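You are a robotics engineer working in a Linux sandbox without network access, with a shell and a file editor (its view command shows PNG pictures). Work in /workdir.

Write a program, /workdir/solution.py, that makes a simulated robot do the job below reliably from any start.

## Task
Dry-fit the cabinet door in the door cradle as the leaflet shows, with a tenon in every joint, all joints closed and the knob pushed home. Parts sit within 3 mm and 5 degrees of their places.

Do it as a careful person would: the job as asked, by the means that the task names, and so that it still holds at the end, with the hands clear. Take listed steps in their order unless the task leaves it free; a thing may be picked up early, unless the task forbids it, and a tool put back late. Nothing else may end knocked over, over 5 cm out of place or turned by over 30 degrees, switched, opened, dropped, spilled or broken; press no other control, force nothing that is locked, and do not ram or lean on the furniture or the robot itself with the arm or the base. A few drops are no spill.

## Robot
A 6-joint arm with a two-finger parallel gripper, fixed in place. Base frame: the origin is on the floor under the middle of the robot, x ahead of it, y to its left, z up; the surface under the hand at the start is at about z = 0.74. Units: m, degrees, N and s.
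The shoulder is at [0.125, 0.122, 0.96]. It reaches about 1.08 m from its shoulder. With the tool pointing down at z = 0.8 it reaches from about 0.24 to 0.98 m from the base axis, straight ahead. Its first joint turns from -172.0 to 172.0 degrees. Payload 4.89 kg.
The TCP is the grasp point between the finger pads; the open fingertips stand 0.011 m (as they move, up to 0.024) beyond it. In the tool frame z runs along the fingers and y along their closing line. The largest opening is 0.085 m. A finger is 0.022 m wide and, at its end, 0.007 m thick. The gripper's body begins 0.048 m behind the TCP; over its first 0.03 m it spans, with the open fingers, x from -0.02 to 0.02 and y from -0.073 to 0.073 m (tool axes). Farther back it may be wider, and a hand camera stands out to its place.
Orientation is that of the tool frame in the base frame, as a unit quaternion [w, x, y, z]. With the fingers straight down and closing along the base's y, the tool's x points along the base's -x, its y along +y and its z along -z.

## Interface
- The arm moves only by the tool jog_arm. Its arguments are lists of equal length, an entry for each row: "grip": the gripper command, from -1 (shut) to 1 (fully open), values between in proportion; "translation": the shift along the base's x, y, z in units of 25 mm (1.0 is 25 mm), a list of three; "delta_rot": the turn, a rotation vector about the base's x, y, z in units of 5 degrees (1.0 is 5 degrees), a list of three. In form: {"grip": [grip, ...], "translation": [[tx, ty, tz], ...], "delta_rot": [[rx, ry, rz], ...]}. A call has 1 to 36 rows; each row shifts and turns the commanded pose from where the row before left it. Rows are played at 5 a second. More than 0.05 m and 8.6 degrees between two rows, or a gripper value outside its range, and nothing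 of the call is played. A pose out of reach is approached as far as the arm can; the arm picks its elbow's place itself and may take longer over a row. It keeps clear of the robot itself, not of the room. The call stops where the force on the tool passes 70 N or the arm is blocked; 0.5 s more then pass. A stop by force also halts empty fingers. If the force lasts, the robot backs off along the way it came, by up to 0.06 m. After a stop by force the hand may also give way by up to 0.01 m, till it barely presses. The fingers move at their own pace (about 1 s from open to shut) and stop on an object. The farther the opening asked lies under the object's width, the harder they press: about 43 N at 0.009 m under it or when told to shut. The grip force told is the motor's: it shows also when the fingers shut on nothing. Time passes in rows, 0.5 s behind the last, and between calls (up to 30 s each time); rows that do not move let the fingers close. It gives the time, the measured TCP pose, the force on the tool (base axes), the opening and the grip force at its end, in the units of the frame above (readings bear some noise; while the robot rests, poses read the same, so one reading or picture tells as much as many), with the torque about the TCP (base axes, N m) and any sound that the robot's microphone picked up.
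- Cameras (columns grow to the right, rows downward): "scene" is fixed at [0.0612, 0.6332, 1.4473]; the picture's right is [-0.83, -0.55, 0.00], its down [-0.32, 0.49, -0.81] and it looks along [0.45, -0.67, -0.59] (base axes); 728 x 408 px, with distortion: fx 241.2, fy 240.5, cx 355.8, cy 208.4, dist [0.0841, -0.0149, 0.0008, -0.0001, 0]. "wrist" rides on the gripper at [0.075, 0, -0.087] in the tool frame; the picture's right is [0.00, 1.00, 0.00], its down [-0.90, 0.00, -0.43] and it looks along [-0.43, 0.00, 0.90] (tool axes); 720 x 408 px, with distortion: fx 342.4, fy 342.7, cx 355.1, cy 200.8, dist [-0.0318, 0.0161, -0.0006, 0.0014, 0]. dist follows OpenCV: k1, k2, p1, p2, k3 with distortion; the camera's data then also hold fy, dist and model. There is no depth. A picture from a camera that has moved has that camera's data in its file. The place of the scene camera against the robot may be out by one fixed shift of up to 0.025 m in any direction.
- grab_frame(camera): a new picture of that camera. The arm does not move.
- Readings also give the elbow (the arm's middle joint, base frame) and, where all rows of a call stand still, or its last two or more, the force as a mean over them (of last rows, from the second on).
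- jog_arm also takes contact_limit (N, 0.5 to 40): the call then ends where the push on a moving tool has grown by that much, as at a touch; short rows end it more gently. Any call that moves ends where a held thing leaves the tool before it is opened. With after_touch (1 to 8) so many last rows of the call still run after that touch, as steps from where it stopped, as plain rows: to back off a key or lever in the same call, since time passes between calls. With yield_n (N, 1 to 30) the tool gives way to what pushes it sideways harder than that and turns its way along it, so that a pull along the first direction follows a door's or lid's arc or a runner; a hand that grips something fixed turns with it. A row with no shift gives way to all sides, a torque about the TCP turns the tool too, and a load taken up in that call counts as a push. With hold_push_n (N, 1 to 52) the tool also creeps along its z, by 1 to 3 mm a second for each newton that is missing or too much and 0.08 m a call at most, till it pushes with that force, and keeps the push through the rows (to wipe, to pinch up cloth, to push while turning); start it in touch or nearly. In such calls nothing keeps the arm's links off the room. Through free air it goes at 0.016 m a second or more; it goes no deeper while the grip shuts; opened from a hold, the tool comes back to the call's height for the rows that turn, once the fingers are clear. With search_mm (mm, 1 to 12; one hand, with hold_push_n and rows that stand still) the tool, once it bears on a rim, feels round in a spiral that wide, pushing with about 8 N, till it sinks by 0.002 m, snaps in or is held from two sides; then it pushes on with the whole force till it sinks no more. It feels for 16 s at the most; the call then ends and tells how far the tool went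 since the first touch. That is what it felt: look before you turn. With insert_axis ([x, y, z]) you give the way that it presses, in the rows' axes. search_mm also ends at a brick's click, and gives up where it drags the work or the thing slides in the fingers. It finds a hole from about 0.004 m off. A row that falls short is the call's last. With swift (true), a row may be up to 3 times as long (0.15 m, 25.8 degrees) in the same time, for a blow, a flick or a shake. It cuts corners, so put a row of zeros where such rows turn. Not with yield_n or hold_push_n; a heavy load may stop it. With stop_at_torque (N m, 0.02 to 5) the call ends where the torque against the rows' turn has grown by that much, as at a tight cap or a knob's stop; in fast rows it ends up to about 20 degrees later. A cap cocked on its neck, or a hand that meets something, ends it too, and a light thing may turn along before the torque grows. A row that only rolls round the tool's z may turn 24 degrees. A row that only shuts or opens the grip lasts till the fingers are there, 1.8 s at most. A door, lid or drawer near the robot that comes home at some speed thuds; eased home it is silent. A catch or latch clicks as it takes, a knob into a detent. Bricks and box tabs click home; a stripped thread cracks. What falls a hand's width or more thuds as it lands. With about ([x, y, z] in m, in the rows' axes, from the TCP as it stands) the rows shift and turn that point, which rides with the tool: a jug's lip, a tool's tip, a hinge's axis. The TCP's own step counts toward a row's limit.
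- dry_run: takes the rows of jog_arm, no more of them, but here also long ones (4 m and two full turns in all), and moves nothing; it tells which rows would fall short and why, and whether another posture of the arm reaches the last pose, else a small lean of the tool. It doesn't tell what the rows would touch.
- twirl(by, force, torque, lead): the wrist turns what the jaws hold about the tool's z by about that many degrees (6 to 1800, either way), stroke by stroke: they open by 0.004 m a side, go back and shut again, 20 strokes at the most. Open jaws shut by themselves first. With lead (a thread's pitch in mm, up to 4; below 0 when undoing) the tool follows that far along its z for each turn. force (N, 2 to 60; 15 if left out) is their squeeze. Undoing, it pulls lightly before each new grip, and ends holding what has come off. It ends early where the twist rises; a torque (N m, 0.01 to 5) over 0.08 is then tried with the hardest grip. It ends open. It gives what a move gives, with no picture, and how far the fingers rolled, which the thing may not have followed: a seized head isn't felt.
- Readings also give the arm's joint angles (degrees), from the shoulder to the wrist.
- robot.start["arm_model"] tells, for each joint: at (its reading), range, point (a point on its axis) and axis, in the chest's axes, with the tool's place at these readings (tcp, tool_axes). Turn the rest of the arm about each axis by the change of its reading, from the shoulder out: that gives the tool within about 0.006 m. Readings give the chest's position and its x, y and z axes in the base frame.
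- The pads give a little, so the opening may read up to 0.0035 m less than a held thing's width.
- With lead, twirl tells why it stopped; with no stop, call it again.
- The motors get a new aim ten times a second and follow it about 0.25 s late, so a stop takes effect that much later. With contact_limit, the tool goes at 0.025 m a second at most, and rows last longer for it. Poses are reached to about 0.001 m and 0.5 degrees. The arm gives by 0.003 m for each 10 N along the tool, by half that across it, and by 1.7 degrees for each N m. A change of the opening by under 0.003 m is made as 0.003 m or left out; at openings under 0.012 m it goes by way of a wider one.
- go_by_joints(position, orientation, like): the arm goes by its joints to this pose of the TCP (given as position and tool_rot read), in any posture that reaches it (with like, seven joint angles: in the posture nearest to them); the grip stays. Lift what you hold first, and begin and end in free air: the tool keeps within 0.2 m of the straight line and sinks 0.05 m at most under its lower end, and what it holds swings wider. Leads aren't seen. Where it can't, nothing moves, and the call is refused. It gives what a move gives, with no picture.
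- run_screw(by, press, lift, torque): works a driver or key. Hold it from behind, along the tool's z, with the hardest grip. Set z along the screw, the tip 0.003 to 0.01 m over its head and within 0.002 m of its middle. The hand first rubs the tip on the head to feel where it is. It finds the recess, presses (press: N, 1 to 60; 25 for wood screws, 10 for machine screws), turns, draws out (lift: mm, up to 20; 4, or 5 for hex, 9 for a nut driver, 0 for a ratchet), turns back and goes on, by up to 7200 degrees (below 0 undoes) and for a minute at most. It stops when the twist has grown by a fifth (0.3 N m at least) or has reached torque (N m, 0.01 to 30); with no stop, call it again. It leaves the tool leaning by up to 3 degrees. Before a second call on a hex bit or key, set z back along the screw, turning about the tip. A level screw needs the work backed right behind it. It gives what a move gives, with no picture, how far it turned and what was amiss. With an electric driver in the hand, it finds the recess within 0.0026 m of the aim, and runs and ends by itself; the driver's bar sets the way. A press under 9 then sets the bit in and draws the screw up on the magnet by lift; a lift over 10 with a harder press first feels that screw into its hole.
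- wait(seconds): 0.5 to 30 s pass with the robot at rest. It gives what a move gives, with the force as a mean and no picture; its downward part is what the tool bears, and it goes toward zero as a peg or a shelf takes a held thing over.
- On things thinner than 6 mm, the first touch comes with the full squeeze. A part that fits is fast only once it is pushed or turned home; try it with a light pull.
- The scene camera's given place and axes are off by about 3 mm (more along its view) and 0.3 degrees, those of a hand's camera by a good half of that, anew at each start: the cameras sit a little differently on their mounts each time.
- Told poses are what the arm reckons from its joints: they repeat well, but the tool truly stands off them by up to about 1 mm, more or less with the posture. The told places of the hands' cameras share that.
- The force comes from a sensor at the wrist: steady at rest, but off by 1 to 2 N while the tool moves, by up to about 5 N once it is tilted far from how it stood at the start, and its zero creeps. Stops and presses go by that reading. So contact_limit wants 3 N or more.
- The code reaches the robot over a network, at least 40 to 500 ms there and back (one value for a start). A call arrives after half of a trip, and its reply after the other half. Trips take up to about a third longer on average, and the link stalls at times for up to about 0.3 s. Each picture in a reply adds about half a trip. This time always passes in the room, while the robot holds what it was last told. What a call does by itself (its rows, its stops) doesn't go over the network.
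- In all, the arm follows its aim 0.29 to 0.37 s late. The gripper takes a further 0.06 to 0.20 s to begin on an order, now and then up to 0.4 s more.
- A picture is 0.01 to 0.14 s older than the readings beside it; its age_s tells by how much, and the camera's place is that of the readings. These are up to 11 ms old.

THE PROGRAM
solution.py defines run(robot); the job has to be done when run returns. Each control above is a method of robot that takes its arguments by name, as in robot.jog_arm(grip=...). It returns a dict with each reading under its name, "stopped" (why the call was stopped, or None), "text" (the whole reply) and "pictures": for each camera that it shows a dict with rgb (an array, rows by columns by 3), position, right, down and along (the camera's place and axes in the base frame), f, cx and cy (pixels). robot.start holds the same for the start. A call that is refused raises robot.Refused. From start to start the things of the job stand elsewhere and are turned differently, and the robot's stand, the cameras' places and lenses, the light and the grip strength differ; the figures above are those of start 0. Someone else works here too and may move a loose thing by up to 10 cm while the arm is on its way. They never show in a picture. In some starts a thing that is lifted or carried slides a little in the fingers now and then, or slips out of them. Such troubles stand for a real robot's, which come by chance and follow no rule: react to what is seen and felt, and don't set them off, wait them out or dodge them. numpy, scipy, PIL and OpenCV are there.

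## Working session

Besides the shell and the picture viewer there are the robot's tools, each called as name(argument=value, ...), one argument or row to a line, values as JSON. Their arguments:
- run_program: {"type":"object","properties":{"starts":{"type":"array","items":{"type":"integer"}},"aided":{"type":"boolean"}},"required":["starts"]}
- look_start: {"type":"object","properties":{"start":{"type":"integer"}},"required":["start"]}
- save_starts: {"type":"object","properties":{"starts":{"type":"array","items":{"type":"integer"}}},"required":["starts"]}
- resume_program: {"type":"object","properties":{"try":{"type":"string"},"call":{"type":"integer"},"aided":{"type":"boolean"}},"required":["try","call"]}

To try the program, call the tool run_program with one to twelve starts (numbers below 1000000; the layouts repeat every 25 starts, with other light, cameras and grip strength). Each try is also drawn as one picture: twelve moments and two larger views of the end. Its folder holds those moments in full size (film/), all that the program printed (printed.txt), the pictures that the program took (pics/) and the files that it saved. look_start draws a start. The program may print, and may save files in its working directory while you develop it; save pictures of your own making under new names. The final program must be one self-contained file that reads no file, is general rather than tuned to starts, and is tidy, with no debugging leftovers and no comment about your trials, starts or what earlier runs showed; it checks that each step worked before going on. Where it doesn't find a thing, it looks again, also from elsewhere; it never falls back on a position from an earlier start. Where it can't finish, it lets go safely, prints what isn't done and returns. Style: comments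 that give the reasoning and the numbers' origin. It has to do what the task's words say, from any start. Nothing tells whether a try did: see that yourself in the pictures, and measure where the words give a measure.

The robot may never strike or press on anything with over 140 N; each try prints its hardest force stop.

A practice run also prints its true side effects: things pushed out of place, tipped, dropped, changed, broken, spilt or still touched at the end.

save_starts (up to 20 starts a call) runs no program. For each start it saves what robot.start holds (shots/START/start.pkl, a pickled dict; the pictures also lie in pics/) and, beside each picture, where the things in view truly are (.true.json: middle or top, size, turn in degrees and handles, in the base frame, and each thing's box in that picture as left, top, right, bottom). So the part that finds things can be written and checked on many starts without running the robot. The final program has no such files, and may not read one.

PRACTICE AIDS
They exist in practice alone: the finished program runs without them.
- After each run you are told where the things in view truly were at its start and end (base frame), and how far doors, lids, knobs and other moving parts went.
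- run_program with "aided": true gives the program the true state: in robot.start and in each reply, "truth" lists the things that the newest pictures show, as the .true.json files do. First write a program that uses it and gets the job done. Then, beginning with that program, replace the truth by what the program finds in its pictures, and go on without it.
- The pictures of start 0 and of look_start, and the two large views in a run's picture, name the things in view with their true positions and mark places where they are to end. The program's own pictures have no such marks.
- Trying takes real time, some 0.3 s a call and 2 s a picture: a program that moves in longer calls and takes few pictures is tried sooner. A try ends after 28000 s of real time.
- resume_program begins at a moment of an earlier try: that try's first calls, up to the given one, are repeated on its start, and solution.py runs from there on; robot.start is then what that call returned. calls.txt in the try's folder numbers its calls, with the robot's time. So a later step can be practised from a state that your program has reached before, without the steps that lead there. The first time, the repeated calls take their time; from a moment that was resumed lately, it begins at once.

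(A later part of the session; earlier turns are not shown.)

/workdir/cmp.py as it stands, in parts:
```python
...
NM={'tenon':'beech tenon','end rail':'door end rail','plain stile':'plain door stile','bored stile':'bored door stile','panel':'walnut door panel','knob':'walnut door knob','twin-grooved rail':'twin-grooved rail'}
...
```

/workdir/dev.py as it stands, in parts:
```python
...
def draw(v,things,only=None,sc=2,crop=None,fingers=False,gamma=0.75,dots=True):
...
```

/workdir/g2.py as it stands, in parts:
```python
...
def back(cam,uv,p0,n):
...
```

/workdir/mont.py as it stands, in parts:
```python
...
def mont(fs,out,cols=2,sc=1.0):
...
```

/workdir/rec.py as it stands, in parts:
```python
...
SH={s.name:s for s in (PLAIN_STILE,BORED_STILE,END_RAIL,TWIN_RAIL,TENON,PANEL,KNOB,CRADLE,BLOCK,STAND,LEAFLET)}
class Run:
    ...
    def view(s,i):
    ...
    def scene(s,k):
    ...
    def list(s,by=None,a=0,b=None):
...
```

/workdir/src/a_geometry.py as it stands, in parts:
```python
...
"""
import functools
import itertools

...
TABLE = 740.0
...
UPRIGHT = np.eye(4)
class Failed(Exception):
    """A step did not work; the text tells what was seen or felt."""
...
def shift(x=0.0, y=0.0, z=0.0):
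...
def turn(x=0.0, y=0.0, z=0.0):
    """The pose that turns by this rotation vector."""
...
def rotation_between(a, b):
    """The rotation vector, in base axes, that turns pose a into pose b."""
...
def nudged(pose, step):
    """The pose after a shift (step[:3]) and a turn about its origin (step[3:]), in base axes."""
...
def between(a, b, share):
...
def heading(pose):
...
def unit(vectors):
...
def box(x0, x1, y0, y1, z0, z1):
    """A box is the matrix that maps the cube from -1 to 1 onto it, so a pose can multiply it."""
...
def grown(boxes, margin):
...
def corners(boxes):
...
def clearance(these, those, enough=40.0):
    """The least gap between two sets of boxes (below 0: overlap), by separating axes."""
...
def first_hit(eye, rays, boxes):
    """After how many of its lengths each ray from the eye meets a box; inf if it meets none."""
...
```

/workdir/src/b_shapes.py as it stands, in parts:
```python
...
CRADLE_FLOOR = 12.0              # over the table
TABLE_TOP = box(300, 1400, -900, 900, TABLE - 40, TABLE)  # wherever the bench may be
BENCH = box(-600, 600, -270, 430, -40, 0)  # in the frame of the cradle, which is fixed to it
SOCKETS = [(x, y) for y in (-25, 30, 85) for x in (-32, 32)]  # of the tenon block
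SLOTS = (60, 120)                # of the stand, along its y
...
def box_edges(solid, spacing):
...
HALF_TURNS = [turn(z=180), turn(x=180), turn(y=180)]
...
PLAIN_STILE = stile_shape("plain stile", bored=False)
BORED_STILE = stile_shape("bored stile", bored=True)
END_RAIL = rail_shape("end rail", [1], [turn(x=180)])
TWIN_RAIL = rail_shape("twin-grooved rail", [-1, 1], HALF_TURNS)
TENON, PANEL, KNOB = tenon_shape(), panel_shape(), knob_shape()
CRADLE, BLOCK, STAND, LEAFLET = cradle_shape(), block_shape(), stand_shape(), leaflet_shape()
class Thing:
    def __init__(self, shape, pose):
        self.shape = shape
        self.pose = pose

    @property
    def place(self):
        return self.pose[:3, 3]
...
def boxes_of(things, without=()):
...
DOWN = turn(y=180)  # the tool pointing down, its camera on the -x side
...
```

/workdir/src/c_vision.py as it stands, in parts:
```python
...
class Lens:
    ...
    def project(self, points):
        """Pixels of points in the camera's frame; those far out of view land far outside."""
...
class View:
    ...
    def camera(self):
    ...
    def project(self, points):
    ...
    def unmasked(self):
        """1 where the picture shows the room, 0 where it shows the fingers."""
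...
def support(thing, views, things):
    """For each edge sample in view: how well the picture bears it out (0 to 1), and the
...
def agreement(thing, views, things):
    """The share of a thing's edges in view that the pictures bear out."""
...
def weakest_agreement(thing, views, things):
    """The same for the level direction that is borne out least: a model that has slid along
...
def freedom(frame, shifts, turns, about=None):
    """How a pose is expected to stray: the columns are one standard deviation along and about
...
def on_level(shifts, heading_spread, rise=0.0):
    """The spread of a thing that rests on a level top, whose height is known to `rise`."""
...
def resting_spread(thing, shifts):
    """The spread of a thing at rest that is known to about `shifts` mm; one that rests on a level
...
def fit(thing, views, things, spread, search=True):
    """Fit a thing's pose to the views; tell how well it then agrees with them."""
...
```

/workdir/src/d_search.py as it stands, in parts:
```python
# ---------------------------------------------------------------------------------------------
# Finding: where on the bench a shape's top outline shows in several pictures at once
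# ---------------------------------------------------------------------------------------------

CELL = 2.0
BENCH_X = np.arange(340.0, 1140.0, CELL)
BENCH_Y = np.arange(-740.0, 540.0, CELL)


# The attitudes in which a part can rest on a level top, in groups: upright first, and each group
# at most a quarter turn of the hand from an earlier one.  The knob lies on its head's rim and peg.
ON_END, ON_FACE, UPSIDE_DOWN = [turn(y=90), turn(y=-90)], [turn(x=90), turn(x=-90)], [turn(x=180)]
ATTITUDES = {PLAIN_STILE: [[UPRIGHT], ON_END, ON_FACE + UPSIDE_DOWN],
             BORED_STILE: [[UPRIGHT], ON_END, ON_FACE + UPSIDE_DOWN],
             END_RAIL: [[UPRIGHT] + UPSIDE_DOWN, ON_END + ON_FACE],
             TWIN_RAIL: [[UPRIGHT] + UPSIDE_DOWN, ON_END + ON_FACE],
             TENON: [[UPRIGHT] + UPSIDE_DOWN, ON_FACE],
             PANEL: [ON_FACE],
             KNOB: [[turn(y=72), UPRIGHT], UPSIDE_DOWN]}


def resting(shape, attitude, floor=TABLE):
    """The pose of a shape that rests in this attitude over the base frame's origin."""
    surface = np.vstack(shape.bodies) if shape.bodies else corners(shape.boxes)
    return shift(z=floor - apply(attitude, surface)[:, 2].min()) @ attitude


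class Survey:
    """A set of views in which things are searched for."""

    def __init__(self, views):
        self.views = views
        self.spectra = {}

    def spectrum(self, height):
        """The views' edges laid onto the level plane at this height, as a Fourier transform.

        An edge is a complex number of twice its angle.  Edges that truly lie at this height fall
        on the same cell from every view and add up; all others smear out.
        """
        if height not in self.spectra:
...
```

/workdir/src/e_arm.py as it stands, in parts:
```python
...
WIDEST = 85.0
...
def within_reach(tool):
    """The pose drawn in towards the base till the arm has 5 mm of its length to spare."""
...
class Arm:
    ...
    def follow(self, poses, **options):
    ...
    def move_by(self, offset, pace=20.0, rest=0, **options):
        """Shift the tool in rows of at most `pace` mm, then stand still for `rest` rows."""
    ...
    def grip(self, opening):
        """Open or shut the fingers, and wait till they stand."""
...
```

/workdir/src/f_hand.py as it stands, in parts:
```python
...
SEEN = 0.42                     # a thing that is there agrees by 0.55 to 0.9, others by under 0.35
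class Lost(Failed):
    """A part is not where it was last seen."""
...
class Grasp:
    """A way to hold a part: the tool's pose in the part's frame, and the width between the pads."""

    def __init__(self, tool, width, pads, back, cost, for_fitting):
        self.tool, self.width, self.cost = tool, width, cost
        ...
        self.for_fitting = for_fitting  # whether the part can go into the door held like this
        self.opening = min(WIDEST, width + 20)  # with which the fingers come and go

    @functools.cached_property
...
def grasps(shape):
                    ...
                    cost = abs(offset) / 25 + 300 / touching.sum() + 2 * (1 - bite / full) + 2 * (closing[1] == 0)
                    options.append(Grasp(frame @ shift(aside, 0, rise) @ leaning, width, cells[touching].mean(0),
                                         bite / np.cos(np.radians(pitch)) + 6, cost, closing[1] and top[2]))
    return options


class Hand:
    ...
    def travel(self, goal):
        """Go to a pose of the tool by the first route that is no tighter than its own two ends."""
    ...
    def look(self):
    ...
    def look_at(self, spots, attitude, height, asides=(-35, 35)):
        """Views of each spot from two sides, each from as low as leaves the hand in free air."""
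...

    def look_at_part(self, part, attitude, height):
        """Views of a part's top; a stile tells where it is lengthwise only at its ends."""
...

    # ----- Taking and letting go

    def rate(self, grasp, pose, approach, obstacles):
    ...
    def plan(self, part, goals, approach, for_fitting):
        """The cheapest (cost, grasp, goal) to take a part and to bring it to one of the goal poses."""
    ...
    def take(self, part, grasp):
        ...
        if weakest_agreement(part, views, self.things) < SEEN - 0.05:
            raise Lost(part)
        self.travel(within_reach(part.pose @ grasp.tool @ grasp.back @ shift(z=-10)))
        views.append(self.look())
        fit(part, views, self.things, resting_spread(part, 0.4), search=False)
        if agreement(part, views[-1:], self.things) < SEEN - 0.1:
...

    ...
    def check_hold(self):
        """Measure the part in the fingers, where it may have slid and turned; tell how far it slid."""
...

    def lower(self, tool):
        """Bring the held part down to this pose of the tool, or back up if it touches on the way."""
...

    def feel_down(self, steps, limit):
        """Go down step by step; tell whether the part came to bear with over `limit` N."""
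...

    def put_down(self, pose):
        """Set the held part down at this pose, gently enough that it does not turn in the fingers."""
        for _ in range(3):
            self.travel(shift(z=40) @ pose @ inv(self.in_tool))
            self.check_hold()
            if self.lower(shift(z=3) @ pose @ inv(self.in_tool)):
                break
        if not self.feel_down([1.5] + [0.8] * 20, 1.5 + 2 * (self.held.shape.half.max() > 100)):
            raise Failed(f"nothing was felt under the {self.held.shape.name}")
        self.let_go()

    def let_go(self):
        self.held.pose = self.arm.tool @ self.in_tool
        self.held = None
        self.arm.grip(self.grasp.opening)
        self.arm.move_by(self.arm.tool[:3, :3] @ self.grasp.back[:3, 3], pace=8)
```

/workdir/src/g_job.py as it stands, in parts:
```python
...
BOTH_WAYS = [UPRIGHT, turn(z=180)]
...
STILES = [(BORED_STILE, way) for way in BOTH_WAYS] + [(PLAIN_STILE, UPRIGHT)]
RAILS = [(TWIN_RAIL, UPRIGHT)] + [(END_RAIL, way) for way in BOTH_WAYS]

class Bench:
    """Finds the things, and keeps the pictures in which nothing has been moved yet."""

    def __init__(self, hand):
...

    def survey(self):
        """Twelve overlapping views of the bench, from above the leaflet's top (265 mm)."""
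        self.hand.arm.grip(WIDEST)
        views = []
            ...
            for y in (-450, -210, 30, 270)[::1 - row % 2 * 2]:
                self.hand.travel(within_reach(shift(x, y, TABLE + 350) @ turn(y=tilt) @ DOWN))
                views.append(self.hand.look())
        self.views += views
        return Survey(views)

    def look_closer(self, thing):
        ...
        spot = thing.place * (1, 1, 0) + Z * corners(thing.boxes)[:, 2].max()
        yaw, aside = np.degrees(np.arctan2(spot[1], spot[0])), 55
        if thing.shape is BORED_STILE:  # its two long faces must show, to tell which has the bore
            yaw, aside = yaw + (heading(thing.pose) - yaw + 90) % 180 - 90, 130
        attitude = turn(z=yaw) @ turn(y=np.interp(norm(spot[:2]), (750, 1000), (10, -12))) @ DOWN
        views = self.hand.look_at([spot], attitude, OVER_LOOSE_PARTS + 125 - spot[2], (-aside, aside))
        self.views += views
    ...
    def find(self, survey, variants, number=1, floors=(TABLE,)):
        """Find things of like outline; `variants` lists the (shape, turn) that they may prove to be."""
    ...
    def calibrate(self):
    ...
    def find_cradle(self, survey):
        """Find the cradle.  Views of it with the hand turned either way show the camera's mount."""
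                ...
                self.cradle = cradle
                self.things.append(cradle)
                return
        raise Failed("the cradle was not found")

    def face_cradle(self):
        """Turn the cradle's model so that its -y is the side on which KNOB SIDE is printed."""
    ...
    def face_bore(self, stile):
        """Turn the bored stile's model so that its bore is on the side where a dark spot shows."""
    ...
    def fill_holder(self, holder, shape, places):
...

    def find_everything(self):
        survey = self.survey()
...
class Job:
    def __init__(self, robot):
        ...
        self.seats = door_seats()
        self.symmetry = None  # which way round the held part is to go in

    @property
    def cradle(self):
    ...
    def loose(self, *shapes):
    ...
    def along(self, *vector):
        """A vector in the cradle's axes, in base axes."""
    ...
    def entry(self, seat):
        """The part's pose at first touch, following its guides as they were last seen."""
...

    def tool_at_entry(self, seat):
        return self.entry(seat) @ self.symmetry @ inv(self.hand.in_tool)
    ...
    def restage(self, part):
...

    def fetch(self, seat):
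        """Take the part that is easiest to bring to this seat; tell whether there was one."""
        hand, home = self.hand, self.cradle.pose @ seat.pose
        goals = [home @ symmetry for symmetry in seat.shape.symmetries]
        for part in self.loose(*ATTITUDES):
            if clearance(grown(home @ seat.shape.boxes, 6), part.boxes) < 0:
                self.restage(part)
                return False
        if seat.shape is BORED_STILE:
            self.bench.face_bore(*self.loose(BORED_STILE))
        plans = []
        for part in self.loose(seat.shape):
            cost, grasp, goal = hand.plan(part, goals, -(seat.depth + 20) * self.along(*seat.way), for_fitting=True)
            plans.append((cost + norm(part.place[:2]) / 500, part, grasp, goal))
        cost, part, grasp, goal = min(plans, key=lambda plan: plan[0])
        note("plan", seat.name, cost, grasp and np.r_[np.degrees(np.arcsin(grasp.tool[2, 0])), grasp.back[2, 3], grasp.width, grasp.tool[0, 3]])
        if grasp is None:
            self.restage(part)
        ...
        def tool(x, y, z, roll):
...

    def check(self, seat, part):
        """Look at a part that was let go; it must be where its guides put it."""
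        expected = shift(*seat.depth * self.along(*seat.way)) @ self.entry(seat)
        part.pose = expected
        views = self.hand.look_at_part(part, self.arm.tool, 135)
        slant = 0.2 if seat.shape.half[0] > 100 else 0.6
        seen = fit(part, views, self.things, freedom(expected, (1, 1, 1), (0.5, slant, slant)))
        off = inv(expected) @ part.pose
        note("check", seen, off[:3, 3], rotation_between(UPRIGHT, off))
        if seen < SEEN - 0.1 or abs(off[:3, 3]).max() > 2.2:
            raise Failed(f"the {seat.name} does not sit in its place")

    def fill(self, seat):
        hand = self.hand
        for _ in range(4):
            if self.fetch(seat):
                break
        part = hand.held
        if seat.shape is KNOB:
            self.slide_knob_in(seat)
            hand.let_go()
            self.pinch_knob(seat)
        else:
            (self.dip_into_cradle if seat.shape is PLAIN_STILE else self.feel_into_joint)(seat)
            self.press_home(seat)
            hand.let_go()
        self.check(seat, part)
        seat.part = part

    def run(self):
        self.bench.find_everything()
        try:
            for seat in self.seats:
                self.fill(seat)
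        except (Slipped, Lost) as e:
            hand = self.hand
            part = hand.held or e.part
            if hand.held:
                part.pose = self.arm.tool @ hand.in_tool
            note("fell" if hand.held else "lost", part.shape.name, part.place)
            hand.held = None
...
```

View /workdir/pics/m1.png

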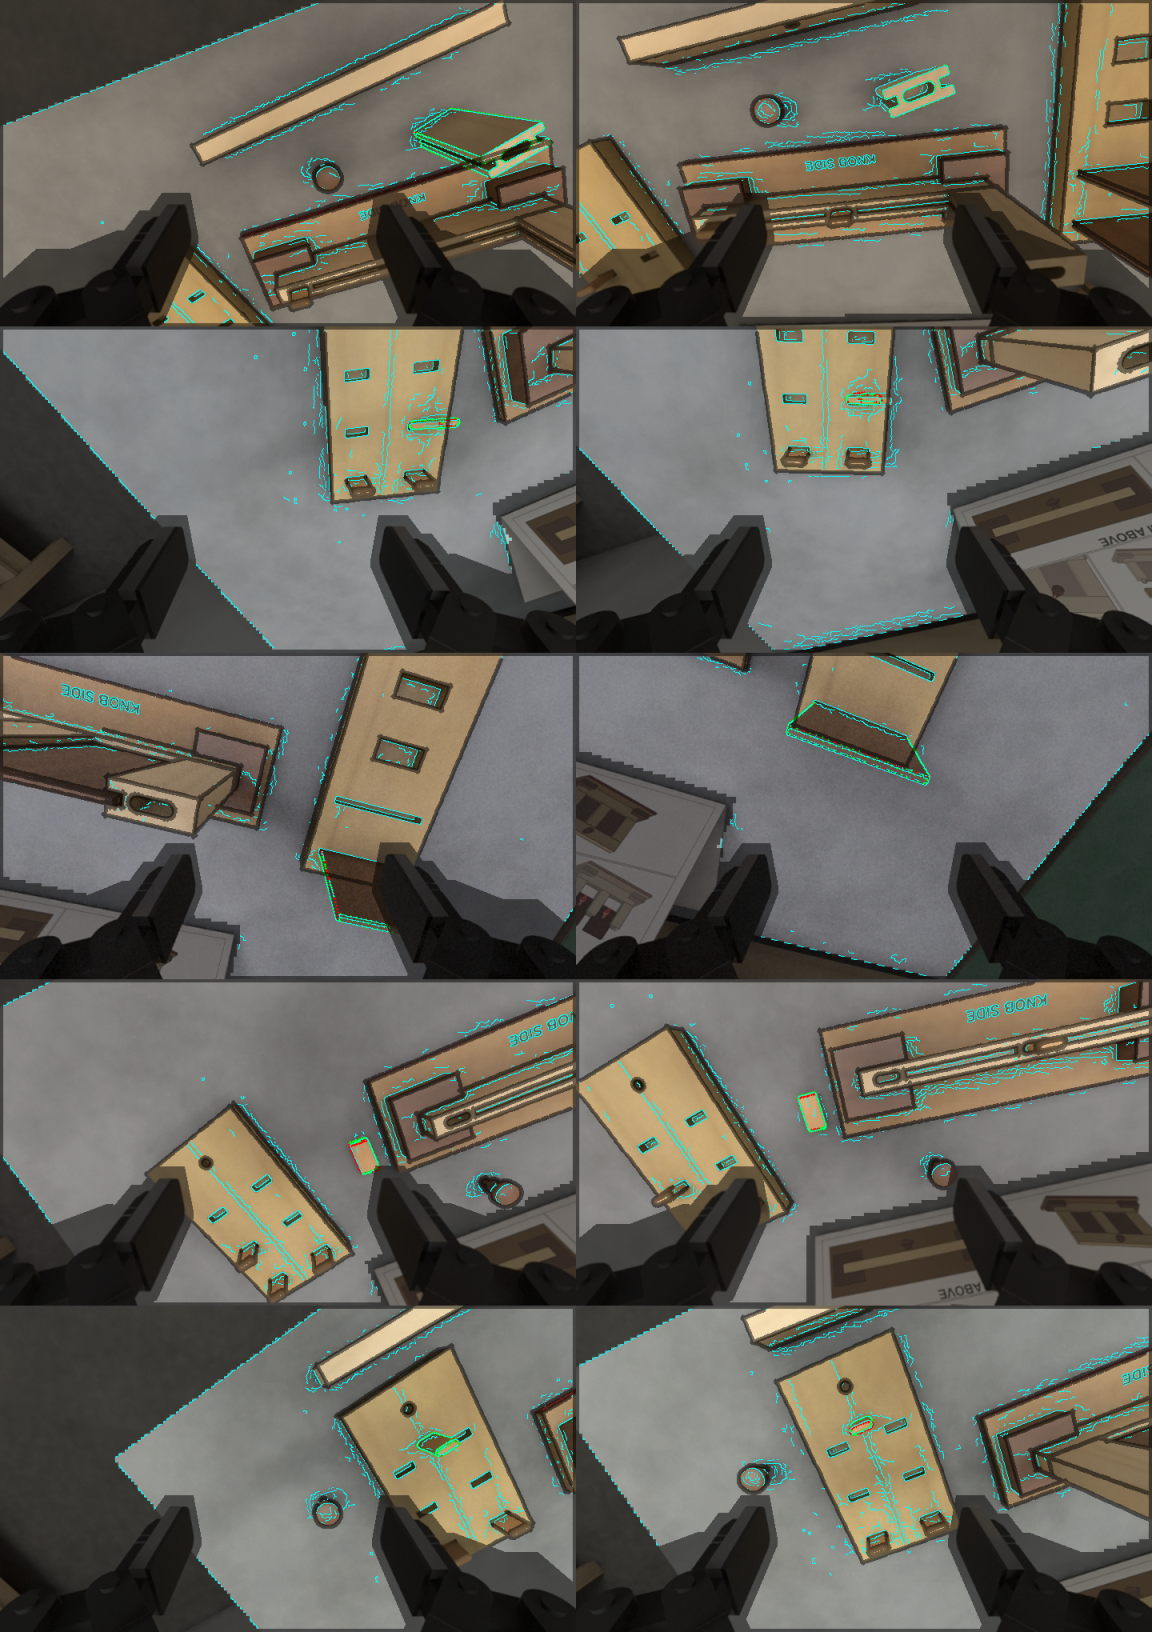

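```bash
cd /workdir; python3 - <<'E'
p='src/d_search.py'; s=open(p).read()
s=s[:s.index('# ---------------------------------------------------------------------------------------------\n# Finding a stray part')]
s+='''# ---------------------------------------------------------------------------------------------
# Finding a stray part, which may lie or lean any way: by the edges that no known thing explains
# ---------------------------------------------------------------------------------------------

class Traces:
    """For each pixel of a view: how far the nearest unexplained edge is, by its direction, and
    how deep the known room lies behind it (0 where the picture can tell nothing new)."""

    DIRECTIONS = 8

    def __init__(self, view, things, bench):
        self.view = view
        size = view.lens.size
        pixels = np.mgrid[1.5:size[1]:4, 1.5:size[0]:4][::-1].reshape(2, -1).T
        eye, rays = view.camera[:3, 3], view.lens.rays(pixels) @ view.camera[:3, :3].T
        leaflet = [thing for thing in things if thing.shape is LEAFLET]
        depth = first_hit(eye, rays, np.concatenate([[bench], boxes_of(things)]))
        depth[first_hit(eye, rays, grown(boxes_of(leaflet), 8)) <= depth] = 0  # its print, and the floor
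        self.depth = cv2.resize(depth.reshape(size[::-1] // 4), tuple(size), interpolation=cv2.INTER_NEAREST)
        telling = view.unmasked()
        for thing in things:
            edges = view.edges(thing, things)
            ends = np.stack([view.project(edges[:, :3] + d * edges[:, 3:]) for d in (-3, 3)], 1)
            cv2.polylines(telling, np.rint(ends).astype(np.int32), False, 0, 3)
        self.depth *= telling

        # Slopes in grains per pixel.  A true edge loses half of its slope in a wide blur, a shadow none.
        slope, soft = (np.gradient(image, axis=1) + 1j * np.gradient(image, axis=0)
                       for image in (view.image / view.grain, cv2.GaussianBlur(view.image, (0, 0), 3) / view.grain))
        ridges = cv2.Canny(np.int16(100 * slope.real), np.int16(100 * slope.imag), 120, 200, L2gradient=True)
        edges = (ridges > 0) & (self.depth > 0) & (norm(slope, axis=2) - norm(soft, axis=2) > 1.2)
        doubled = np.angle((slope ** 2).sum(2))
        self.distance = np.array([
            cv2.distanceTransform(np.uint8(~edges | (np.cos(doubled - angle) < 0.75)), cv2.DIST_L2, 3)
            for angle in np.arange(self.DIRECTIONS) * 2 * np.pi / self.DIRECTIONS])

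    def evidence(self, edges, poses, blur):
        """For each pose: edges that show add to it, missing ones take away; `blur` is in mm."""
        lens, poses = self.view.lens, inv(self.view.camera) @ poses
        turns, places = poses[:, :3, :3].swapaxes(1, 2), poses[:, None, :3, 3]
        points = edges[:, :3] @ turns + places
        facing = np.minimum(*((normals @ turns * points).sum(2) for normals in (edges[:, 6:9], edges[:, 9:])))
        pixels = np.rint(lens.project(points.reshape(-1, 3))).astype(int)
        u, v = np.clip(pixels, 0, lens.size - 1).T.reshape(2, len(poses), -1)
        across = np.cross(points, edges[:, 3:6] @ turns)
        direction = np.rint(np.arctan2(across[..., 1], across[..., 0]) / np.pi * self.DIRECTIONS).astype(int)
        miss = self.distance[direction % self.DIRECTIONS, v, u] * points[..., 2] / lens.focal[0]
        shown = (facing < 0) & (points[..., 2] < self.depth[v, u] + 3)
        return (shown * (np.exp(-0.5 * (miss / blur) ** 2) - 0.3)).mean(1)


class Relief:
    """The heights of what is known to stand on the table, in cells of 3 mm."""

    def __init__(self, things):
        self.corner = np.array([BENCH_X[0], BENCH_Y[0]])
        cells = np.mgrid[BENCH_X[0]:BENCH_X[-1]:3, BENCH_Y[0]:BENCH_Y[-1]:3, 0:1][..., 0].transpose(1, 2, 0)
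        sky, ground = 1e7 * Z, np.concatenate([[TABLE_TOP], boxes_of(things)])
        self.heights = np.array([sky[2] * (1 - first_hit(sky, row - sky, ground)) for row in cells])

    def drop(self, poses, points):
        """The poses, moved up or down till the first of these points of the part bears."""
        points = points @ poses[:, :3, :3].swapaxes(1, 2) + poses[:, None, :3, 3]
        i, j = np.clip((points[..., :2] - self.corner) / 3 + 0.5, 0, np.subtract(self.heights.shape, 1)).astype(int).T
        poses = poses.copy()
        poses[:, 2, 3] += (self.heights[i, j].T - points[..., 2]).max(1)
        return poses


def hunt(shape, traces, relief, spot, scatter):
    """The pose near `spot` in which a shape's boxes best explain the traces.  Many random poses
    are dropped onto the relief; the best of them breed, with ever less change."""
    random = np.random.default_rng(0)
    edges = np.vstack([box_edges(solid, shape.half.max() / 4) for solid in shape.boxes])
    levers = np.maximum(np.roll(shape.half, 1), np.roll(shape.half, 2))
    quarter_turns = Rotation.create_group("O")

    def dropped(places, scatter):
        """Half of them rest on a face, the others on an edge."""
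        count = len(places)
        angles = random.uniform(0, (45, 360), (count, 2)) * random.integers((0, 1), 2, (count, 2))
        poses = np.tile(UPRIGHT, (count, 1, 1))
        poses[:, :3, :3] = (Rotation.from_euler("xz", angles, degrees=True)
                            * quarter_turns[random.integers(24, size=count)]).as_matrix()
        poses[:, :3, 3] = random.normal(places, scatter)
        return relief.drop(poses, edges[:, :3])

    def changed(poses, size):
        sizes = size * random.uniform(0.2, 1.5, (len(poses), 1)) * random.normal(size=(2, len(poses), 3))
        steps = np.tile(UPRIGHT, (len(poses), 1, 1))
        steps[:, :3, :3] = Rotation.from_rotvec(sizes[0] / levers).as_matrix()
        steps[:, :3, 3] = sizes[1] * (1 + shape.half / 60)  # long edges say little about lengthwise shifts
        return poses @ steps

    poses = dropped(np.tile(spot, (30000, 1)), scatter)
    for blur in np.geomspace(6, 1, 16):
        scores = np.concatenate([sum(trace.evidence(edges, batch, blur) for trace in traces)
                                 for batch in np.array_split(poses, len(poses) // 1000)])
        best = poses[np.argsort(-scores)[:int(12 * blur ** 2)]]
        parents = best[random.integers(len(best), size=4000)]
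        poses = np.concatenate([best, changed(parents[:3000], blur / 2),
                                dropped(parents[3000:, :3, 3], shape.half.mean() / 3)])
    return best[0]


def make_out(shape, pose, views, things, relief):
    """The part that explains the views best, given a pose of its boxes: any way round, and level
    on what is under it unless leaning fits clearly better."""
    up = pose[:3, abs(pose[2, :3]).argmax()]
    level = nudged(pose, np.r_[0, 0, 0, np.degrees(np.arccos(min(1, abs(up[2])))) * unit(np.cross(up, up[2] * Z))])
    level, = relief.drop(level[None], box_edges(box(*np.c_[-shape.half, shape.half].ravel()), 5)[:, :3])
    angle = np.degrees(1.5 / shape.half.max())
    ranked = []
    for start, spread, weight in ((pose, freedom(UPRIGHT, [1.5] * 3, [angle] * 3), 1), (level, on_level(1.5, angle, 0.3), 1.2)):
        for way in [UPRIGHT, *HALF_TURNS][:1 if shape in (TENON, PANEL) else 4]:
            part = Thing(shape, start @ way)
            fit(part, views, things, spread)
            ranked.append((weight * evidence(part, views, things), part))
    note("make_out", np.array([score for score, _ in ranked]))
    return max(ranked, key=lambda entry: entry[0])[1]


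'''
open(p,'w').write(s)
E
cat > t6.py <<'E'
from cmp import *
import re,dev
def note(*a): print(*a)
hunt.__globals__['note']=note
ims=[]
for s in map(int,sys.argv[1:]):
    r=Run(f'025_start{s}'); n=len(r.R['views'])
    l=[l for l in open(r.d+'/log.txt') if ' fell ' in l][0]
    name=re.search(r'fell (.*) \[',l).group(1); spot=np.array(list(map(float,re.search(r'\[(.*)\]',l).group(1).split())))
    T=[Thing(SH[a],p) for a,p in r.R['things']]; cr=[t for t in T if t.shape is CRADLE][0]
    V=[r.view(i) for i in range(n-5,n)]
    t0=time.time(); tr=[Traces(v,T,cr.pose@BENCH) for v in V]; rl=Relief(T); t1=time.time()
    p=hunt(SH[name],tr,rl,spot,90); t2=time.time()
    th=make_out(SH[name],p,V,T,rl); a=agreement(th,V,T)
    c=np.array([t['centre'] for TT in r.R['truth'][-5:] for t in TT if t['name']==NM[name]])*1000; c=c[norm(c-th.place,axis=1).argmin()]
    print(s,name,'t %.1f %.1f'%(t1-t0,t2-t1),'coarse',p[:3,3]-c,'fit',th.place-c,th.pose[2,:3],'%.2f %.2f'%(a,weakest_agreement(th,V,T)))
    for k in (0,2):
        im=draw(V[k],T,[th],sc=1); e=tr[k].distance.min(0)==0; im[tr[k].depth==0]//=2; im[e]=(255,255,0); ims.append(im)
mont(ims,'pics/m1.png',2,1)
E
python3 t6.py 25 27 31 34 36
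```

```text
make_out [267.42 267.54 267.42 267.54 321.01 321.1  321.07 321.1 ]
25 twin-grooved rail t 1.2 3.7 coarse [ 0.72 -0.18 -0.31] fit [ 0.53 -0.41 -0.07] [-0.  0. -1.] 0.87 0.85
make_out [ -68.02 -100.82]
27 tenon t 1.2 4.0 coarse [ 21.08 -15.1    9.01] fit [ 22.43 -14.75   9.32] [-0.46  0.27 -0.85] 0.19 0.17
make_out [ 6.05 -5.69]
31 panel t 1.2 4.6 coarse [-23.48  22.91  90.52] fit [-23.82  22.92  91.15] [ 1.   -0.02 -0.  ] 0.42 0.15
make_out [81.63 81.68]
34 tenon t 1.1 4.0 coarse [-0.45 -0.33 -0.98] fit [-0.53 -1.12 -0.  ] [-0. -1. -0.] 0.56 0.53
make_out [ -63.07 -100.82]
36 tenon t 1.5 3.8 coarse [-25.36 -29.04   9.15] fit [-24.04 -29.05  10.15] [ 0.89 -0.42  0.2 ] 0.23 0.16
```

```bash
cd /workdir; python3 t6.py 27 31 36 >/dev/null
```

```text
(no output)
```

View /workdir/pics/m1.png

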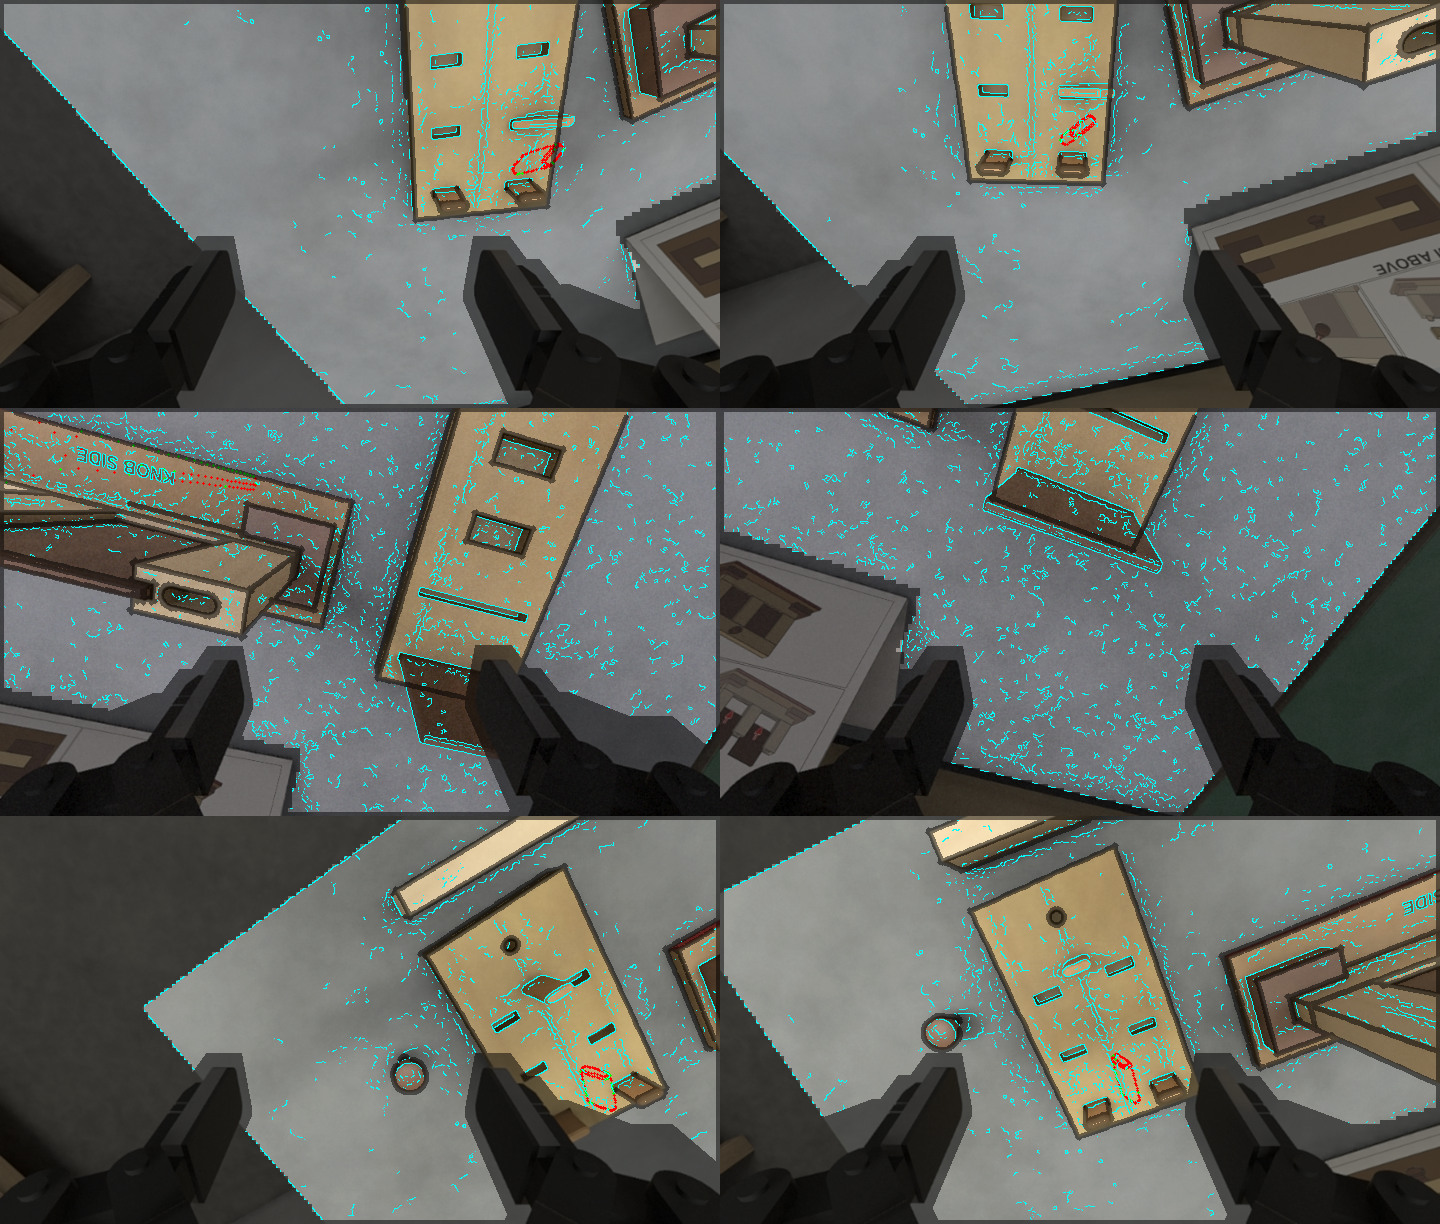

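```bash
cd /workdir; python3 - <<'E'
p='src/d_search.py'; s=open(p).read()
a=s.index("        # Slopes in grains per pixel."); b=s.index("        doubled = np.angle")
s=s[:a]+'''        # Slopes in grains per pixel.  A true edge loses half of its slope in a wide blur, a shadow none.
        slope, soft = ((cv2.Sobel(image, -1, 1, 0) + 1j * cv2.Sobel(image, -1, 0, 1)) / (8 * view.grain)
                       for image in (view.image, cv2.GaussianBlur(view.image, (0, 0), 3)))
        ridges = cv2.Canny(np.int16(100 * slope.real), np.int16(100 * slope.imag), 170, 330, L2gradient=True)
        edges = (ridges > 0) & (self.depth > 0) & (norm(slope, axis=2) - norm(soft, axis=2) > 1.3)
'''+s[b:]
open(p,'w').write(s)

p='src/f_hand.py'; s=open(p).read()
a=s.index("    def lower(self, tool):"); b=s.index("    def feel_down(")
s=s[:a]+'''    def glide(self, tool):
        """Go gently to this pose of the tool; tell whether nothing was touched on the way."""
        start = self.arm.tool
        return self.arm.follow([between(start, tool, share) for share in np.linspace(0.1, 1, 10)], contact_limit=5)

    def lower(self, tool):
        """Bring the held part down to this pose of the tool, or back up if it touches on the way."""
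        height = self.arm.tool[2, 3]
        if self.glide(tool):
            return True
        self.arm.move_by((height - self.arm.tool[2, 3]) * Z, pace=8)
        return False

'''+s[b:]
a=s.index("        for _ in range(3):\n            self.travel(shift(z=40) @ pose"); b=s.index("        self.let_go()\n\n    def let_go")
s=s[:a]+'''        self.travel(shift(z=40) @ pose @ inv(self.in_tool))
        self.check_hold()
        if (self.glide(shift(z=3) @ pose @ inv(self.in_tool))
                and not self.feel_down([1.5] + [0.8] * 20, 1.5 + 2 * (self.held.shape.half.max() > 100))):
            raise Failed(f"nothing was felt under the {self.held.shape.name}")
'''+s[b:]
s=s.replace('''    def __init__(self, tool, width, pads, back, cost, for_fitting):''','''    def __init__(self, tool, width, pads, back, cost, for_fitting, play=10):''')
s=s.replace('''        self.opening = min(WIDEST, width + 20)  # with which the fingers come and go
''','''        self.opening = min(WIDEST, width + 2 * play)  # with which the fingers come and go
''')
s=s.replace('''                    options.append(Grasp(frame @ shift(aside, 0, rise) @ leaning, width, cells[touching].mean(0),
                                         bite / np.cos(np.radians(pitch)) + 6, cost, closing[1] and top[2]))
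''','''                    options += [Grasp(frame @ shift(aside, 0, rise) @ leaning, width, cells[touching].mean(0),
                                      bite / np.cos(np.radians(pitch)) + 6, cost + extra, closing[1] and top[2], play)
                                for play, extra in ((10, 0), (3.5, 4))]
''')
s=s.replace('''    def let_go(self):
        self.held.pose = self.arm.tool @ self.in_tool
        self.held = None
''','''    def drop_load(self):
        """Note that the part is out of the hand, at about the pose that it last had there."""
        part, self.held = self.held, None
        part.pose = self.arm.tool @ self.in_tool
        return part

    def let_go(self):
        self.drop_load()
''')
open(p,'w').write(s)

p='src/g_job.py'; s=open(p).read()
s=s.replace('''    def survey(self):
        """Twelve overlapping views of the bench, from above the leaflet's top (265 mm)."""
''','''    def survey(self, offset):
        """Twelve overlapping views of the bench, from above the leaflet's top (265 mm)."""
''')
s=s.replace('''within_reach(shift(x, y, TABLE + 350) @ turn(y=tilt) @ DOWN))
                views.append(self.hand.look())
        self.views += views
        return Survey(views)
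''','''within_reach(shift(*offset) @ shift(x, y, TABLE + 350) @ turn(y=tilt) @ DOWN))
                views.append(self.hand.look())
        return views
''')
s=s.replace('''        attitude = turn(z=yaw) @ turn(y=np.interp(norm(spot[:2]), (750, 1000), (10, -12))) @ DOWN
        views = self.hand.look_at([spot], attitude, OVER''','''        views = self.hand.look_at([spot], overhead(spot, yaw), OVER''')
s=s.replace('''        yaw, aside = np.degrees(np.arctan2(spot[1], spot[0])), 55
''','''        yaw, aside = 0, 55
''')
s=s.replace('''yaw, aside = yaw + (heading(thing.pose) - yaw + 90) % 180 - 90, 130''','''yaw, aside = (heading(thing.pose) - heading(overhead(spot)) + 90) % 180 - 90, 130''')
s=s.replace('''

class Bench:''','''STOCK = {CRADLE: 1, BLOCK: 1, STAND: 1, PLAIN_STILE: 1, BORED_STILE: 1, END_RAIL: 2, TWIN_RAIL: 1,
         TENON: 6, PANEL: 2, KNOB: 1}


def overhead(spot, yaw=0.0):
    """An attitude of the tool for looking down on a spot; far out it leans so as to reach."""
    lean = np.interp(norm(spot[:2]), (750, 1000), (10, -12))
    return turn(z=np.degrees(np.arctan2(spot[1], spot[0]))) @ turn(y=lean) @ turn(z=yaw) @ DOWN


class Bench:''')
a=s.index("    def find_everything(self):"); b=s.index("# -----",a)
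s=s[:a]+'''    def take_stock(self, offset):
        self.views = self.survey(offset)
        survey = Survey(list(self.views))
        self.things[:] = [survey.leaflet()]
        if not self.find_cradle(survey):
            return
        wall = self.cradle.place[0] + 440
        self.hand.room = np.array([TABLE_TOP, box(wall, wall + 100, -900, 900, TABLE, 1600)])
        survey = Survey(list(self.views))
        blocks = self.find(survey, [(BLOCK, way) for way in BOTH_WAYS])
        stands = self.find(survey, [(STAND, UPRIGHT)])
        self.calibrate()
        for block, stand in zip(blocks, stands):
            self.fill_holder(block, TENON, [(x, y, 20) for x, y in SOCKETS])
            self.fill_holder(stand, PANEL, [(0, y, 58) for y in SLOTS])
        self.find(survey, STILES, 2)
        self.find(survey, RAILS, 3)
        self.find(survey, [(KNOB, UPRIGHT)], floors=(TABLE, TABLE + CRADLE_FLOOR))
        self.calibrate()
        self.face_cradle()

    def find_everything(self):
        """Take stock; if anything is lacking, do it anew from other viewpoints."""
        for offset in ((0, 0, 0), (60, 110, 0), (-50, -110, 0)):
            self.take_stock(offset)
            shapes = [thing.shape for thing in self.things]
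            lacking = [shape.name for shape, number in STOCK.items() if shapes.count(shape) < number]
            note("stock", lacking)
            if not lacking:
                return
        raise Failed(f"not found: {', '.join(lacking)}")

    def look_around(self, spot, radius, height):
        """Views of a spot from four sides and from above, with the hand turned two ways."""
        views = []
        for x, y, yaw in ((0, 0, 0), (-0.7, 0.7, 0), (0.7, 0.7, 60), (0.7, -0.7, -60), (-0.7, -0.7, 0)):
            over = spot + radius * np.array([x, y, 0])
            views += self.hand.look_at([over], overhead(over, yaw), height, asides=(0,))
        return views

    def track_down(self, part, spot):
        """Find a part that has fallen or been moved, at first near `spot` and then anywhere."""
        self.things.remove(part)
        spot, views, decoys = spot * (1, 1, 0) + TABLE * Z, [], []
        for scatter in (90, 130, 300):
            views += self.look_around(spot, scatter + 30, 340) if scatter < 200 else self.survey((0, 0, 0))
            for _ in range(2):
                part.pose = self.hunt(part.shape, views, decoys, spot, scatter)
                note("guess", part.place, part.pose[2, :3])
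                self.things.append(part)
                close = self.look_around(part.place, 80, corners(part.boxes)[:, 2].max() + 170 - part.place[2])
                self.things.remove(part)
                views += close
                pose = self.hunt(part.shape, close, [], part.place, 8 + part.shape.half.max() / 8)
                part.pose = make_out(part.shape, pose, close, self.things, Relief(self.things)).pose
                note("found", part.shape.name, part.place, part.pose[2, :3], weakest_agreement(part, close, self.things))
                if weakest_agreement(part, close, self.things) > SEEN:
                    self.things.append(part)
                    return
                decoys.append(Thing(part.shape, part.pose))
        raise Failed(f"the {part.shape.name} is lost")

    def hunt(self, shape, views, decoys, spot, scatter):
        traces = [Traces(view, self.things + decoys, self.cradle.pose @ BENCH) for view in views]
        return hunt(shape, traces, Relief(self.things), spot, scatter)


'''+s[b:]
s=s.replace('''                self.things.append(cradle)
                return
        raise Failed("the cradle was not found")
''','''                self.things.append(cradle)
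                return True
        return False
''')
open(p,'w').write(s)
E
python3 t6.py 25 27 31 34 36
```

```text
make_out [266.95 266.95 266.98 266.93 321.14 321.17 321.15 321.07]
25 twin-grooved rail t 1.2 3.7 coarse [ 0.53 -0.12 -0.08] fit [ 0.53 -0.41 -0.07] [-0. -0.  1.] 0.87 0.85
make_out [66.74  1.5 ]
27 tenon t 1.2 3.9 coarse [-5.03 -3.4   8.46] fit [-5.32 -3.34  8.02] [0.29 0.26 0.92] 0.59 0.54
make_out [168.13  -4.05]
31 panel t 1.1 4.3 coarse [ 0.16  0.23 -1.71] fit [0.26 0.29 0.07] [ 0.   -0.04 -1.  ] 0.75 0.73
make_out [82.41 78.99]
34 tenon t 1.0 3.7 coarse [-0.18 -0.37 -1.47] fit [-0.53 -1.45  1.9 ] [ 0.31 -0.95  0.02] 0.61 0.46
make_out [178.94 213.86]
36 tenon t 1.2 3.6 coarse [-0.28 -0.53 -0.79] fit [ 0.2   0.31 -0.24] [-0.  0. -1.] 0.83 0.81
```

```bash
cd /workdir; python3 - <<'E'
p='src/b_shapes.py'; s=open(p).read()
s=s.replace('''        self.shape = shape
        self.pose = pose

''','''        self.shape = shape
        self.pose = pose
        self.strayed = False  # whether it has ever fallen or been moved

''')
open(p,'w').write(s)

p='src/f_hand.py'; s=open(p).read()
s=s.replace('''    # ----- Taking and letting go
''','''    def gone(self, views):
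        """The movable things that these views should show and do not."""
        return [thing for thing in self.things
                if thing.shape not in (CRADLE, LEAFLET) and len(support(thing, views, self.things)[0]) > 60
                and fit(Thing(thing.shape, thing.pose), views, [t for t in self.things if t is not thing],
                        resting_spread(thing, 1.5)) < SEEN - 0.17]

    # ----- Taking and letting go
''')
s=s.replace('''            raise Lost(part)
        self.travel(within_reach(part.pose''','''            raise Lost(part)
        for neighbour in self.gone(views):
            raise Lost(neighbour)
        self.travel(within_reach(part.pose''')
open(p,'w').write(s)

p='src/g_job.py'; s=open(p).read()
a=s.index("    def track_down(self, part, spot):"); b=s.index("    def hunt(self, shape")
s=s[:a]+'''    def recover(self, part):
        """Find a part that has fallen or been moved, and whatever else has moved near it.  The
        larger things come first, so that their edges are explained when the smaller are sought."""
        self.things.remove(part)
        self.hand.arm.grip(WIDEST)
        views = self.look_around(np.r_[part.place[:2], TABLE], 120, 340)
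        strays = [part, *self.hand.gone(views)]
        self.things[:] = [thing for thing in self.things if thing not in strays]
        for stray in sorted(strays, key=lambda thing: -thing.shape.half.max()):
            self.track_down(stray, list(views))

    def track_down(self, part, views):
        """Seek a thing near its last place, then from farther out, then all over the bench."""
        spot, decoys = np.r_[part.place[:2], TABLE], []
        for scatter in (90, 90, 160, 160, 300, 300):
            if len(decoys) in (2, 4):
                views += self.look_around(spot, 220, 340) if scatter < 200 else self.survey((0, 0, 0))
            part.pose = self.hunt(part.shape, views, decoys, spot, scatter)
            note("guess", part.place, part.pose[2, :3])
            self.things.append(part)
            close = self.look_around(part.place, 80, corners(part.boxes)[:, 2].max() + 170 - part.place[2])
            self.things.remove(part)
            views += close
            pose = self.hunt(part.shape, close, [], part.place, 8 + part.shape.half.max() / 8)
            part.pose = make_out(part.shape, pose, close, self.things, Relief(self.things)).pose
            note("found", part.shape.name, part.place, part.pose[2, :3], weakest_agreement(part, close, self.things))
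            if weakest_agreement(part, close, self.things) > SEEN:
                part.strayed = True
                self.things.append(part)
                return
            decoys.append(Thing(part.shape, part.pose))
        raise Failed(f"the {part.shape.name} is lost")

'''+s[b:]

s=s.replace('''    def tool_at_entry(self, seat):''','''    def home(self, seat):
        return shift(*seat.depth * self.along(*seat.way)) @ self.entry(seat)

    def occupant(self, seat, short=0.0):
        """The part, if any, that was last seen in this seat or up to `short` mm short of home.
        Its model is turned the seat's way round.  The task allows 3 mm and 5 degrees."""
        home = self.home(seat)
        for part in self.loose(seat.shape):
            off = (part.place - home[:3, 3]) @ self.cradle.pose[:3, :3]
            off += seat.way * np.clip(-off @ seat.way, 0, short)
            for way in seat.shape.symmetries:
                twist = rotation_between(home, part.pose @ way)
                if abs(off).max() < 2.2 and norm(twist) < (20 if seat.shape is KNOB else 4):
                    part.pose = part.pose @ way
                    return part
        return None

    def tool_at_entry(self, seat):''')

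a=s.index("    def fetch(self, seat):"); b=s.index("        note(\"plan\"")
s=s[:a]+'''    def fetch(self, seat):
        """Take a part for this seat: one that has strayed, or else the easiest.  Where a part first
        had to be set down elsewhere, do only that; tell whether one is in the hand."""
        hand, home = self.hand, self.cradle.pose @ seat.pose
        goals = [home @ symmetry for symmetry in seat.shape.symmetries]
        if seat.shape is BORED_STILE:
            self.bench.face_bore(*self.loose(BORED_STILE))
        plans = []
        for part in self.loose(seat.shape):
            cost, grasp, goal = hand.plan(part, goals, -(seat.depth + 20) * self.along(*seat.way), for_fitting=True)
            plans.append((not part.strayed, cost + norm(part.place[:2]) / 500, part, grasp, goal))
        _, cost, part, grasp, goal = min(plans, key=lambda plan: plan[:2])
        for other in self.loose(*ATTITUDES):
            if other is not part and clearance(grown(home @ seat.shape.boxes, 6), other.boxes) < 0:
                self.restage(other)
                return False
'''+s[b:]

a=s.index("    def check(self, seat, part):")
s=s[:a]+'''    def check(self, seat, part):
        """Measure a part that should be in its seat."""
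        part.pose = home = self.home(seat)
        views = self.hand.look_at_part(part, self.arm.tool, 135)
        slant = 0.2 if seat.shape.half[0] > 100 else 0.6
        seen = fit(part, views, self.things, freedom(home, (1, 1, 1), (0.5, slant, slant)))
        note("check", seen, (inv(home) @ part.pose)[:3, 3], rotation_between(UPRIGHT, inv(home) @ part.pose))
        if seen < SEEN - 0.1:
            raise Lost(part)

    def advance(self, seat):
        """Take the next step towards filling a seat."""
        hand = self.hand
        if hand.held:  # it did not go in; a new look at the seat and a new hold may do better
            hand.put_down(hand.source)
        elif seat.shape is KNOB and (knob := self.occupant(seat, short=9)):
            self.knob_home = self.pinch_knob(seat)
            self.check(seat, knob)
        elif self.fetch(seat):
            if seat.shape is KNOB:
                self.slide_knob_in(seat)
                hand.let_go()
            else:
                (self.dip_into_cradle if seat.shape is PLAIN_STILE else self.feel_into_joint)(seat)
                self.press_home(seat)
                self.check(seat, hand.let_go())

    def fill(self, seat):
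        for _ in range(14):
            try:
                self.advance(seat)
            except Slipped:
                part = self.hand.drop_load()
                note("fell", part.shape.name, part.place)
                self.arm.move_by(40 * Z)
                self.bench.recover(part)
            except Lost as lost:
                note("lost", lost.part.shape.name, lost.part.place)
                self.bench.recover(lost.part)
            except Missed as missed:
                note("failed", missed)
                continue
            seat.part = self.occupant(seat) if seat.shape is not KNOB or self.knob_home else None
            if seat.part:
                return
        raise Failed(f"the {seat.name} could not be put in")

    def withdraw(self):
        """Set down what is still held, and take the hand up and away from the door."""
        hand = self.hand
        with contextlib.suppress(Failed):
            if hand.held:
                hand.put_down(hand.source)
        with contextlib.suppress(Failed):
            if self.arm.holding:
                self.arm.move_by(-350 * Z, contact_limit=4)
                hand.let_go()
            hand.travel(shift(520, -100, TABLE + 350) @ DOWN)

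    def run(self):
        try:
            self.bench.find_everything()
            for seat in self.seats:
                self.fill(seat)
            # The bored stile is at its height only while all the joints under it are closed.
            top = self.seats[-2]
            stile, top.part = top.part, None
            self.check(top, stile)
            top.part = self.occupant(top)
            if not top.part:
                raise Failed("the door has opened")
            print("The door is fitted together and the knob is home.")
        except (Failed, self.arm.robot.Refused) as failure:
            print(f"Stopped: {failure}.  Not in place:", ", ".join(seat.name for seat in self.seats if not seat.part))
            note("failed", _tb.format_exc()[-700:])
        self.withdraw()


def run(robot):
    Job(robot).run()

'''
s=s.replace('''        self.symmetry = None  # which way round the held part is to go in
''','''        self.symmetry = None    # which way round the held part is to go in
        self.knob_home = False  # whether the fingers have measured it so
''')
open(p,'w').write(s)
p='src/a_geometry.py'; s=open(p).read()
s=s.replace("import functools\n","import contextlib\nimport functools\n")
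open(p,'w').write(s)
p='src/f_hand.py'; s=open(p).read()
s=s.replace('''        self.drop_load()
        self.arm.grip(self.grasp.opening)
        self.arm.move_by(self.arm.tool[:3, :3] @ self.grasp.back[:3, 3], pace=8)
''','''        part = self.drop_load()
        self.arm.grip(self.grasp.opening)
        self.arm.move_by(self.arm.tool[:3, :3] @ self.grasp.back[:3, 3], pace=8)
        return part
''')
open(p,'w').write(s)
E
tail -12 src/f_hand.py; cat > t7.py <<'E'
# how low does a neighbour's agreement get in the views taken before a pick?
from off import *
for name in sys.argv[1:]:
    r=Run(name); lo=[]
    for k,e in enumerate(r.rec):
        if e['by']=='take' and len(e['views']) in (2,4):
            t,V,T=r.scene(k); T=T+[t]
            for u in T:
                if u is t or u.shape in(CRADLE,LEAFLET): continue
                n=len(support(u,V,T)[0])
                if n>60: lo.append((round(fit(Thing(u.shape,u.pose),V,[x for x in T if x is not u],resting_spread(u,1.5)),2),u.shape.name,n,k))
    print(name,len(lo),sorted(lo)[:4])
E
time python3 t7.py 025_start26 025_start31 025_start35 025_start30
```

```text
    def drop_load(self):
        """Note that the part is out of the hand, at about the pose that it last had there."""
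        part, self.held = self.held, None
        part.pose = self.arm.tool @ self.in_tool
        return part

    def let_go(self):
        part = self.drop_load()
        self.arm.grip(self.grasp.opening)
        self.arm.move_by(self.arm.tool[:3, :3] @ self.grasp.back[:3, 3], pace=8)
        return part
025_start26 54 [(np.float64(0.63), 'twin-grooved rail', 177, 54), (np.float64(0.7), 'end rail', 221, 137), (np.float64(0.7), 'tenon', 149, 91), (np.float64(0.72), 'twin-grooved rail', 117, 137)]
025_start31 41 [(np.float64(0.67), 'plain stile', 227, 122), (np.float64(0.71), 'twin-grooved rail', 69, 54), (np.float64(0.72), 'tenon', 148, 69), (np.float64(0.73), 'panel', 98, 122)]
025_start35 46 [(np.float64(0.57), 'tenon', 87, 55), (np.float64(0.59), 'end rail', 87, 176), (np.float64(0.64), 'bored stile', 61, 70), (np.float64(0.65), 'tenon', 147, 70)]
025_start30 47 [(np.float64(0.62), 'panel', 68, 57), (np.float64(0.74), 'end rail', 232, 142), (np.float64(0.76), 'end rail', 123, 57), (np.float64(0.76), 'tenon', 147, 84)]
real	0m10.647s
user	0m17.190s
sys	0m0.253s
```

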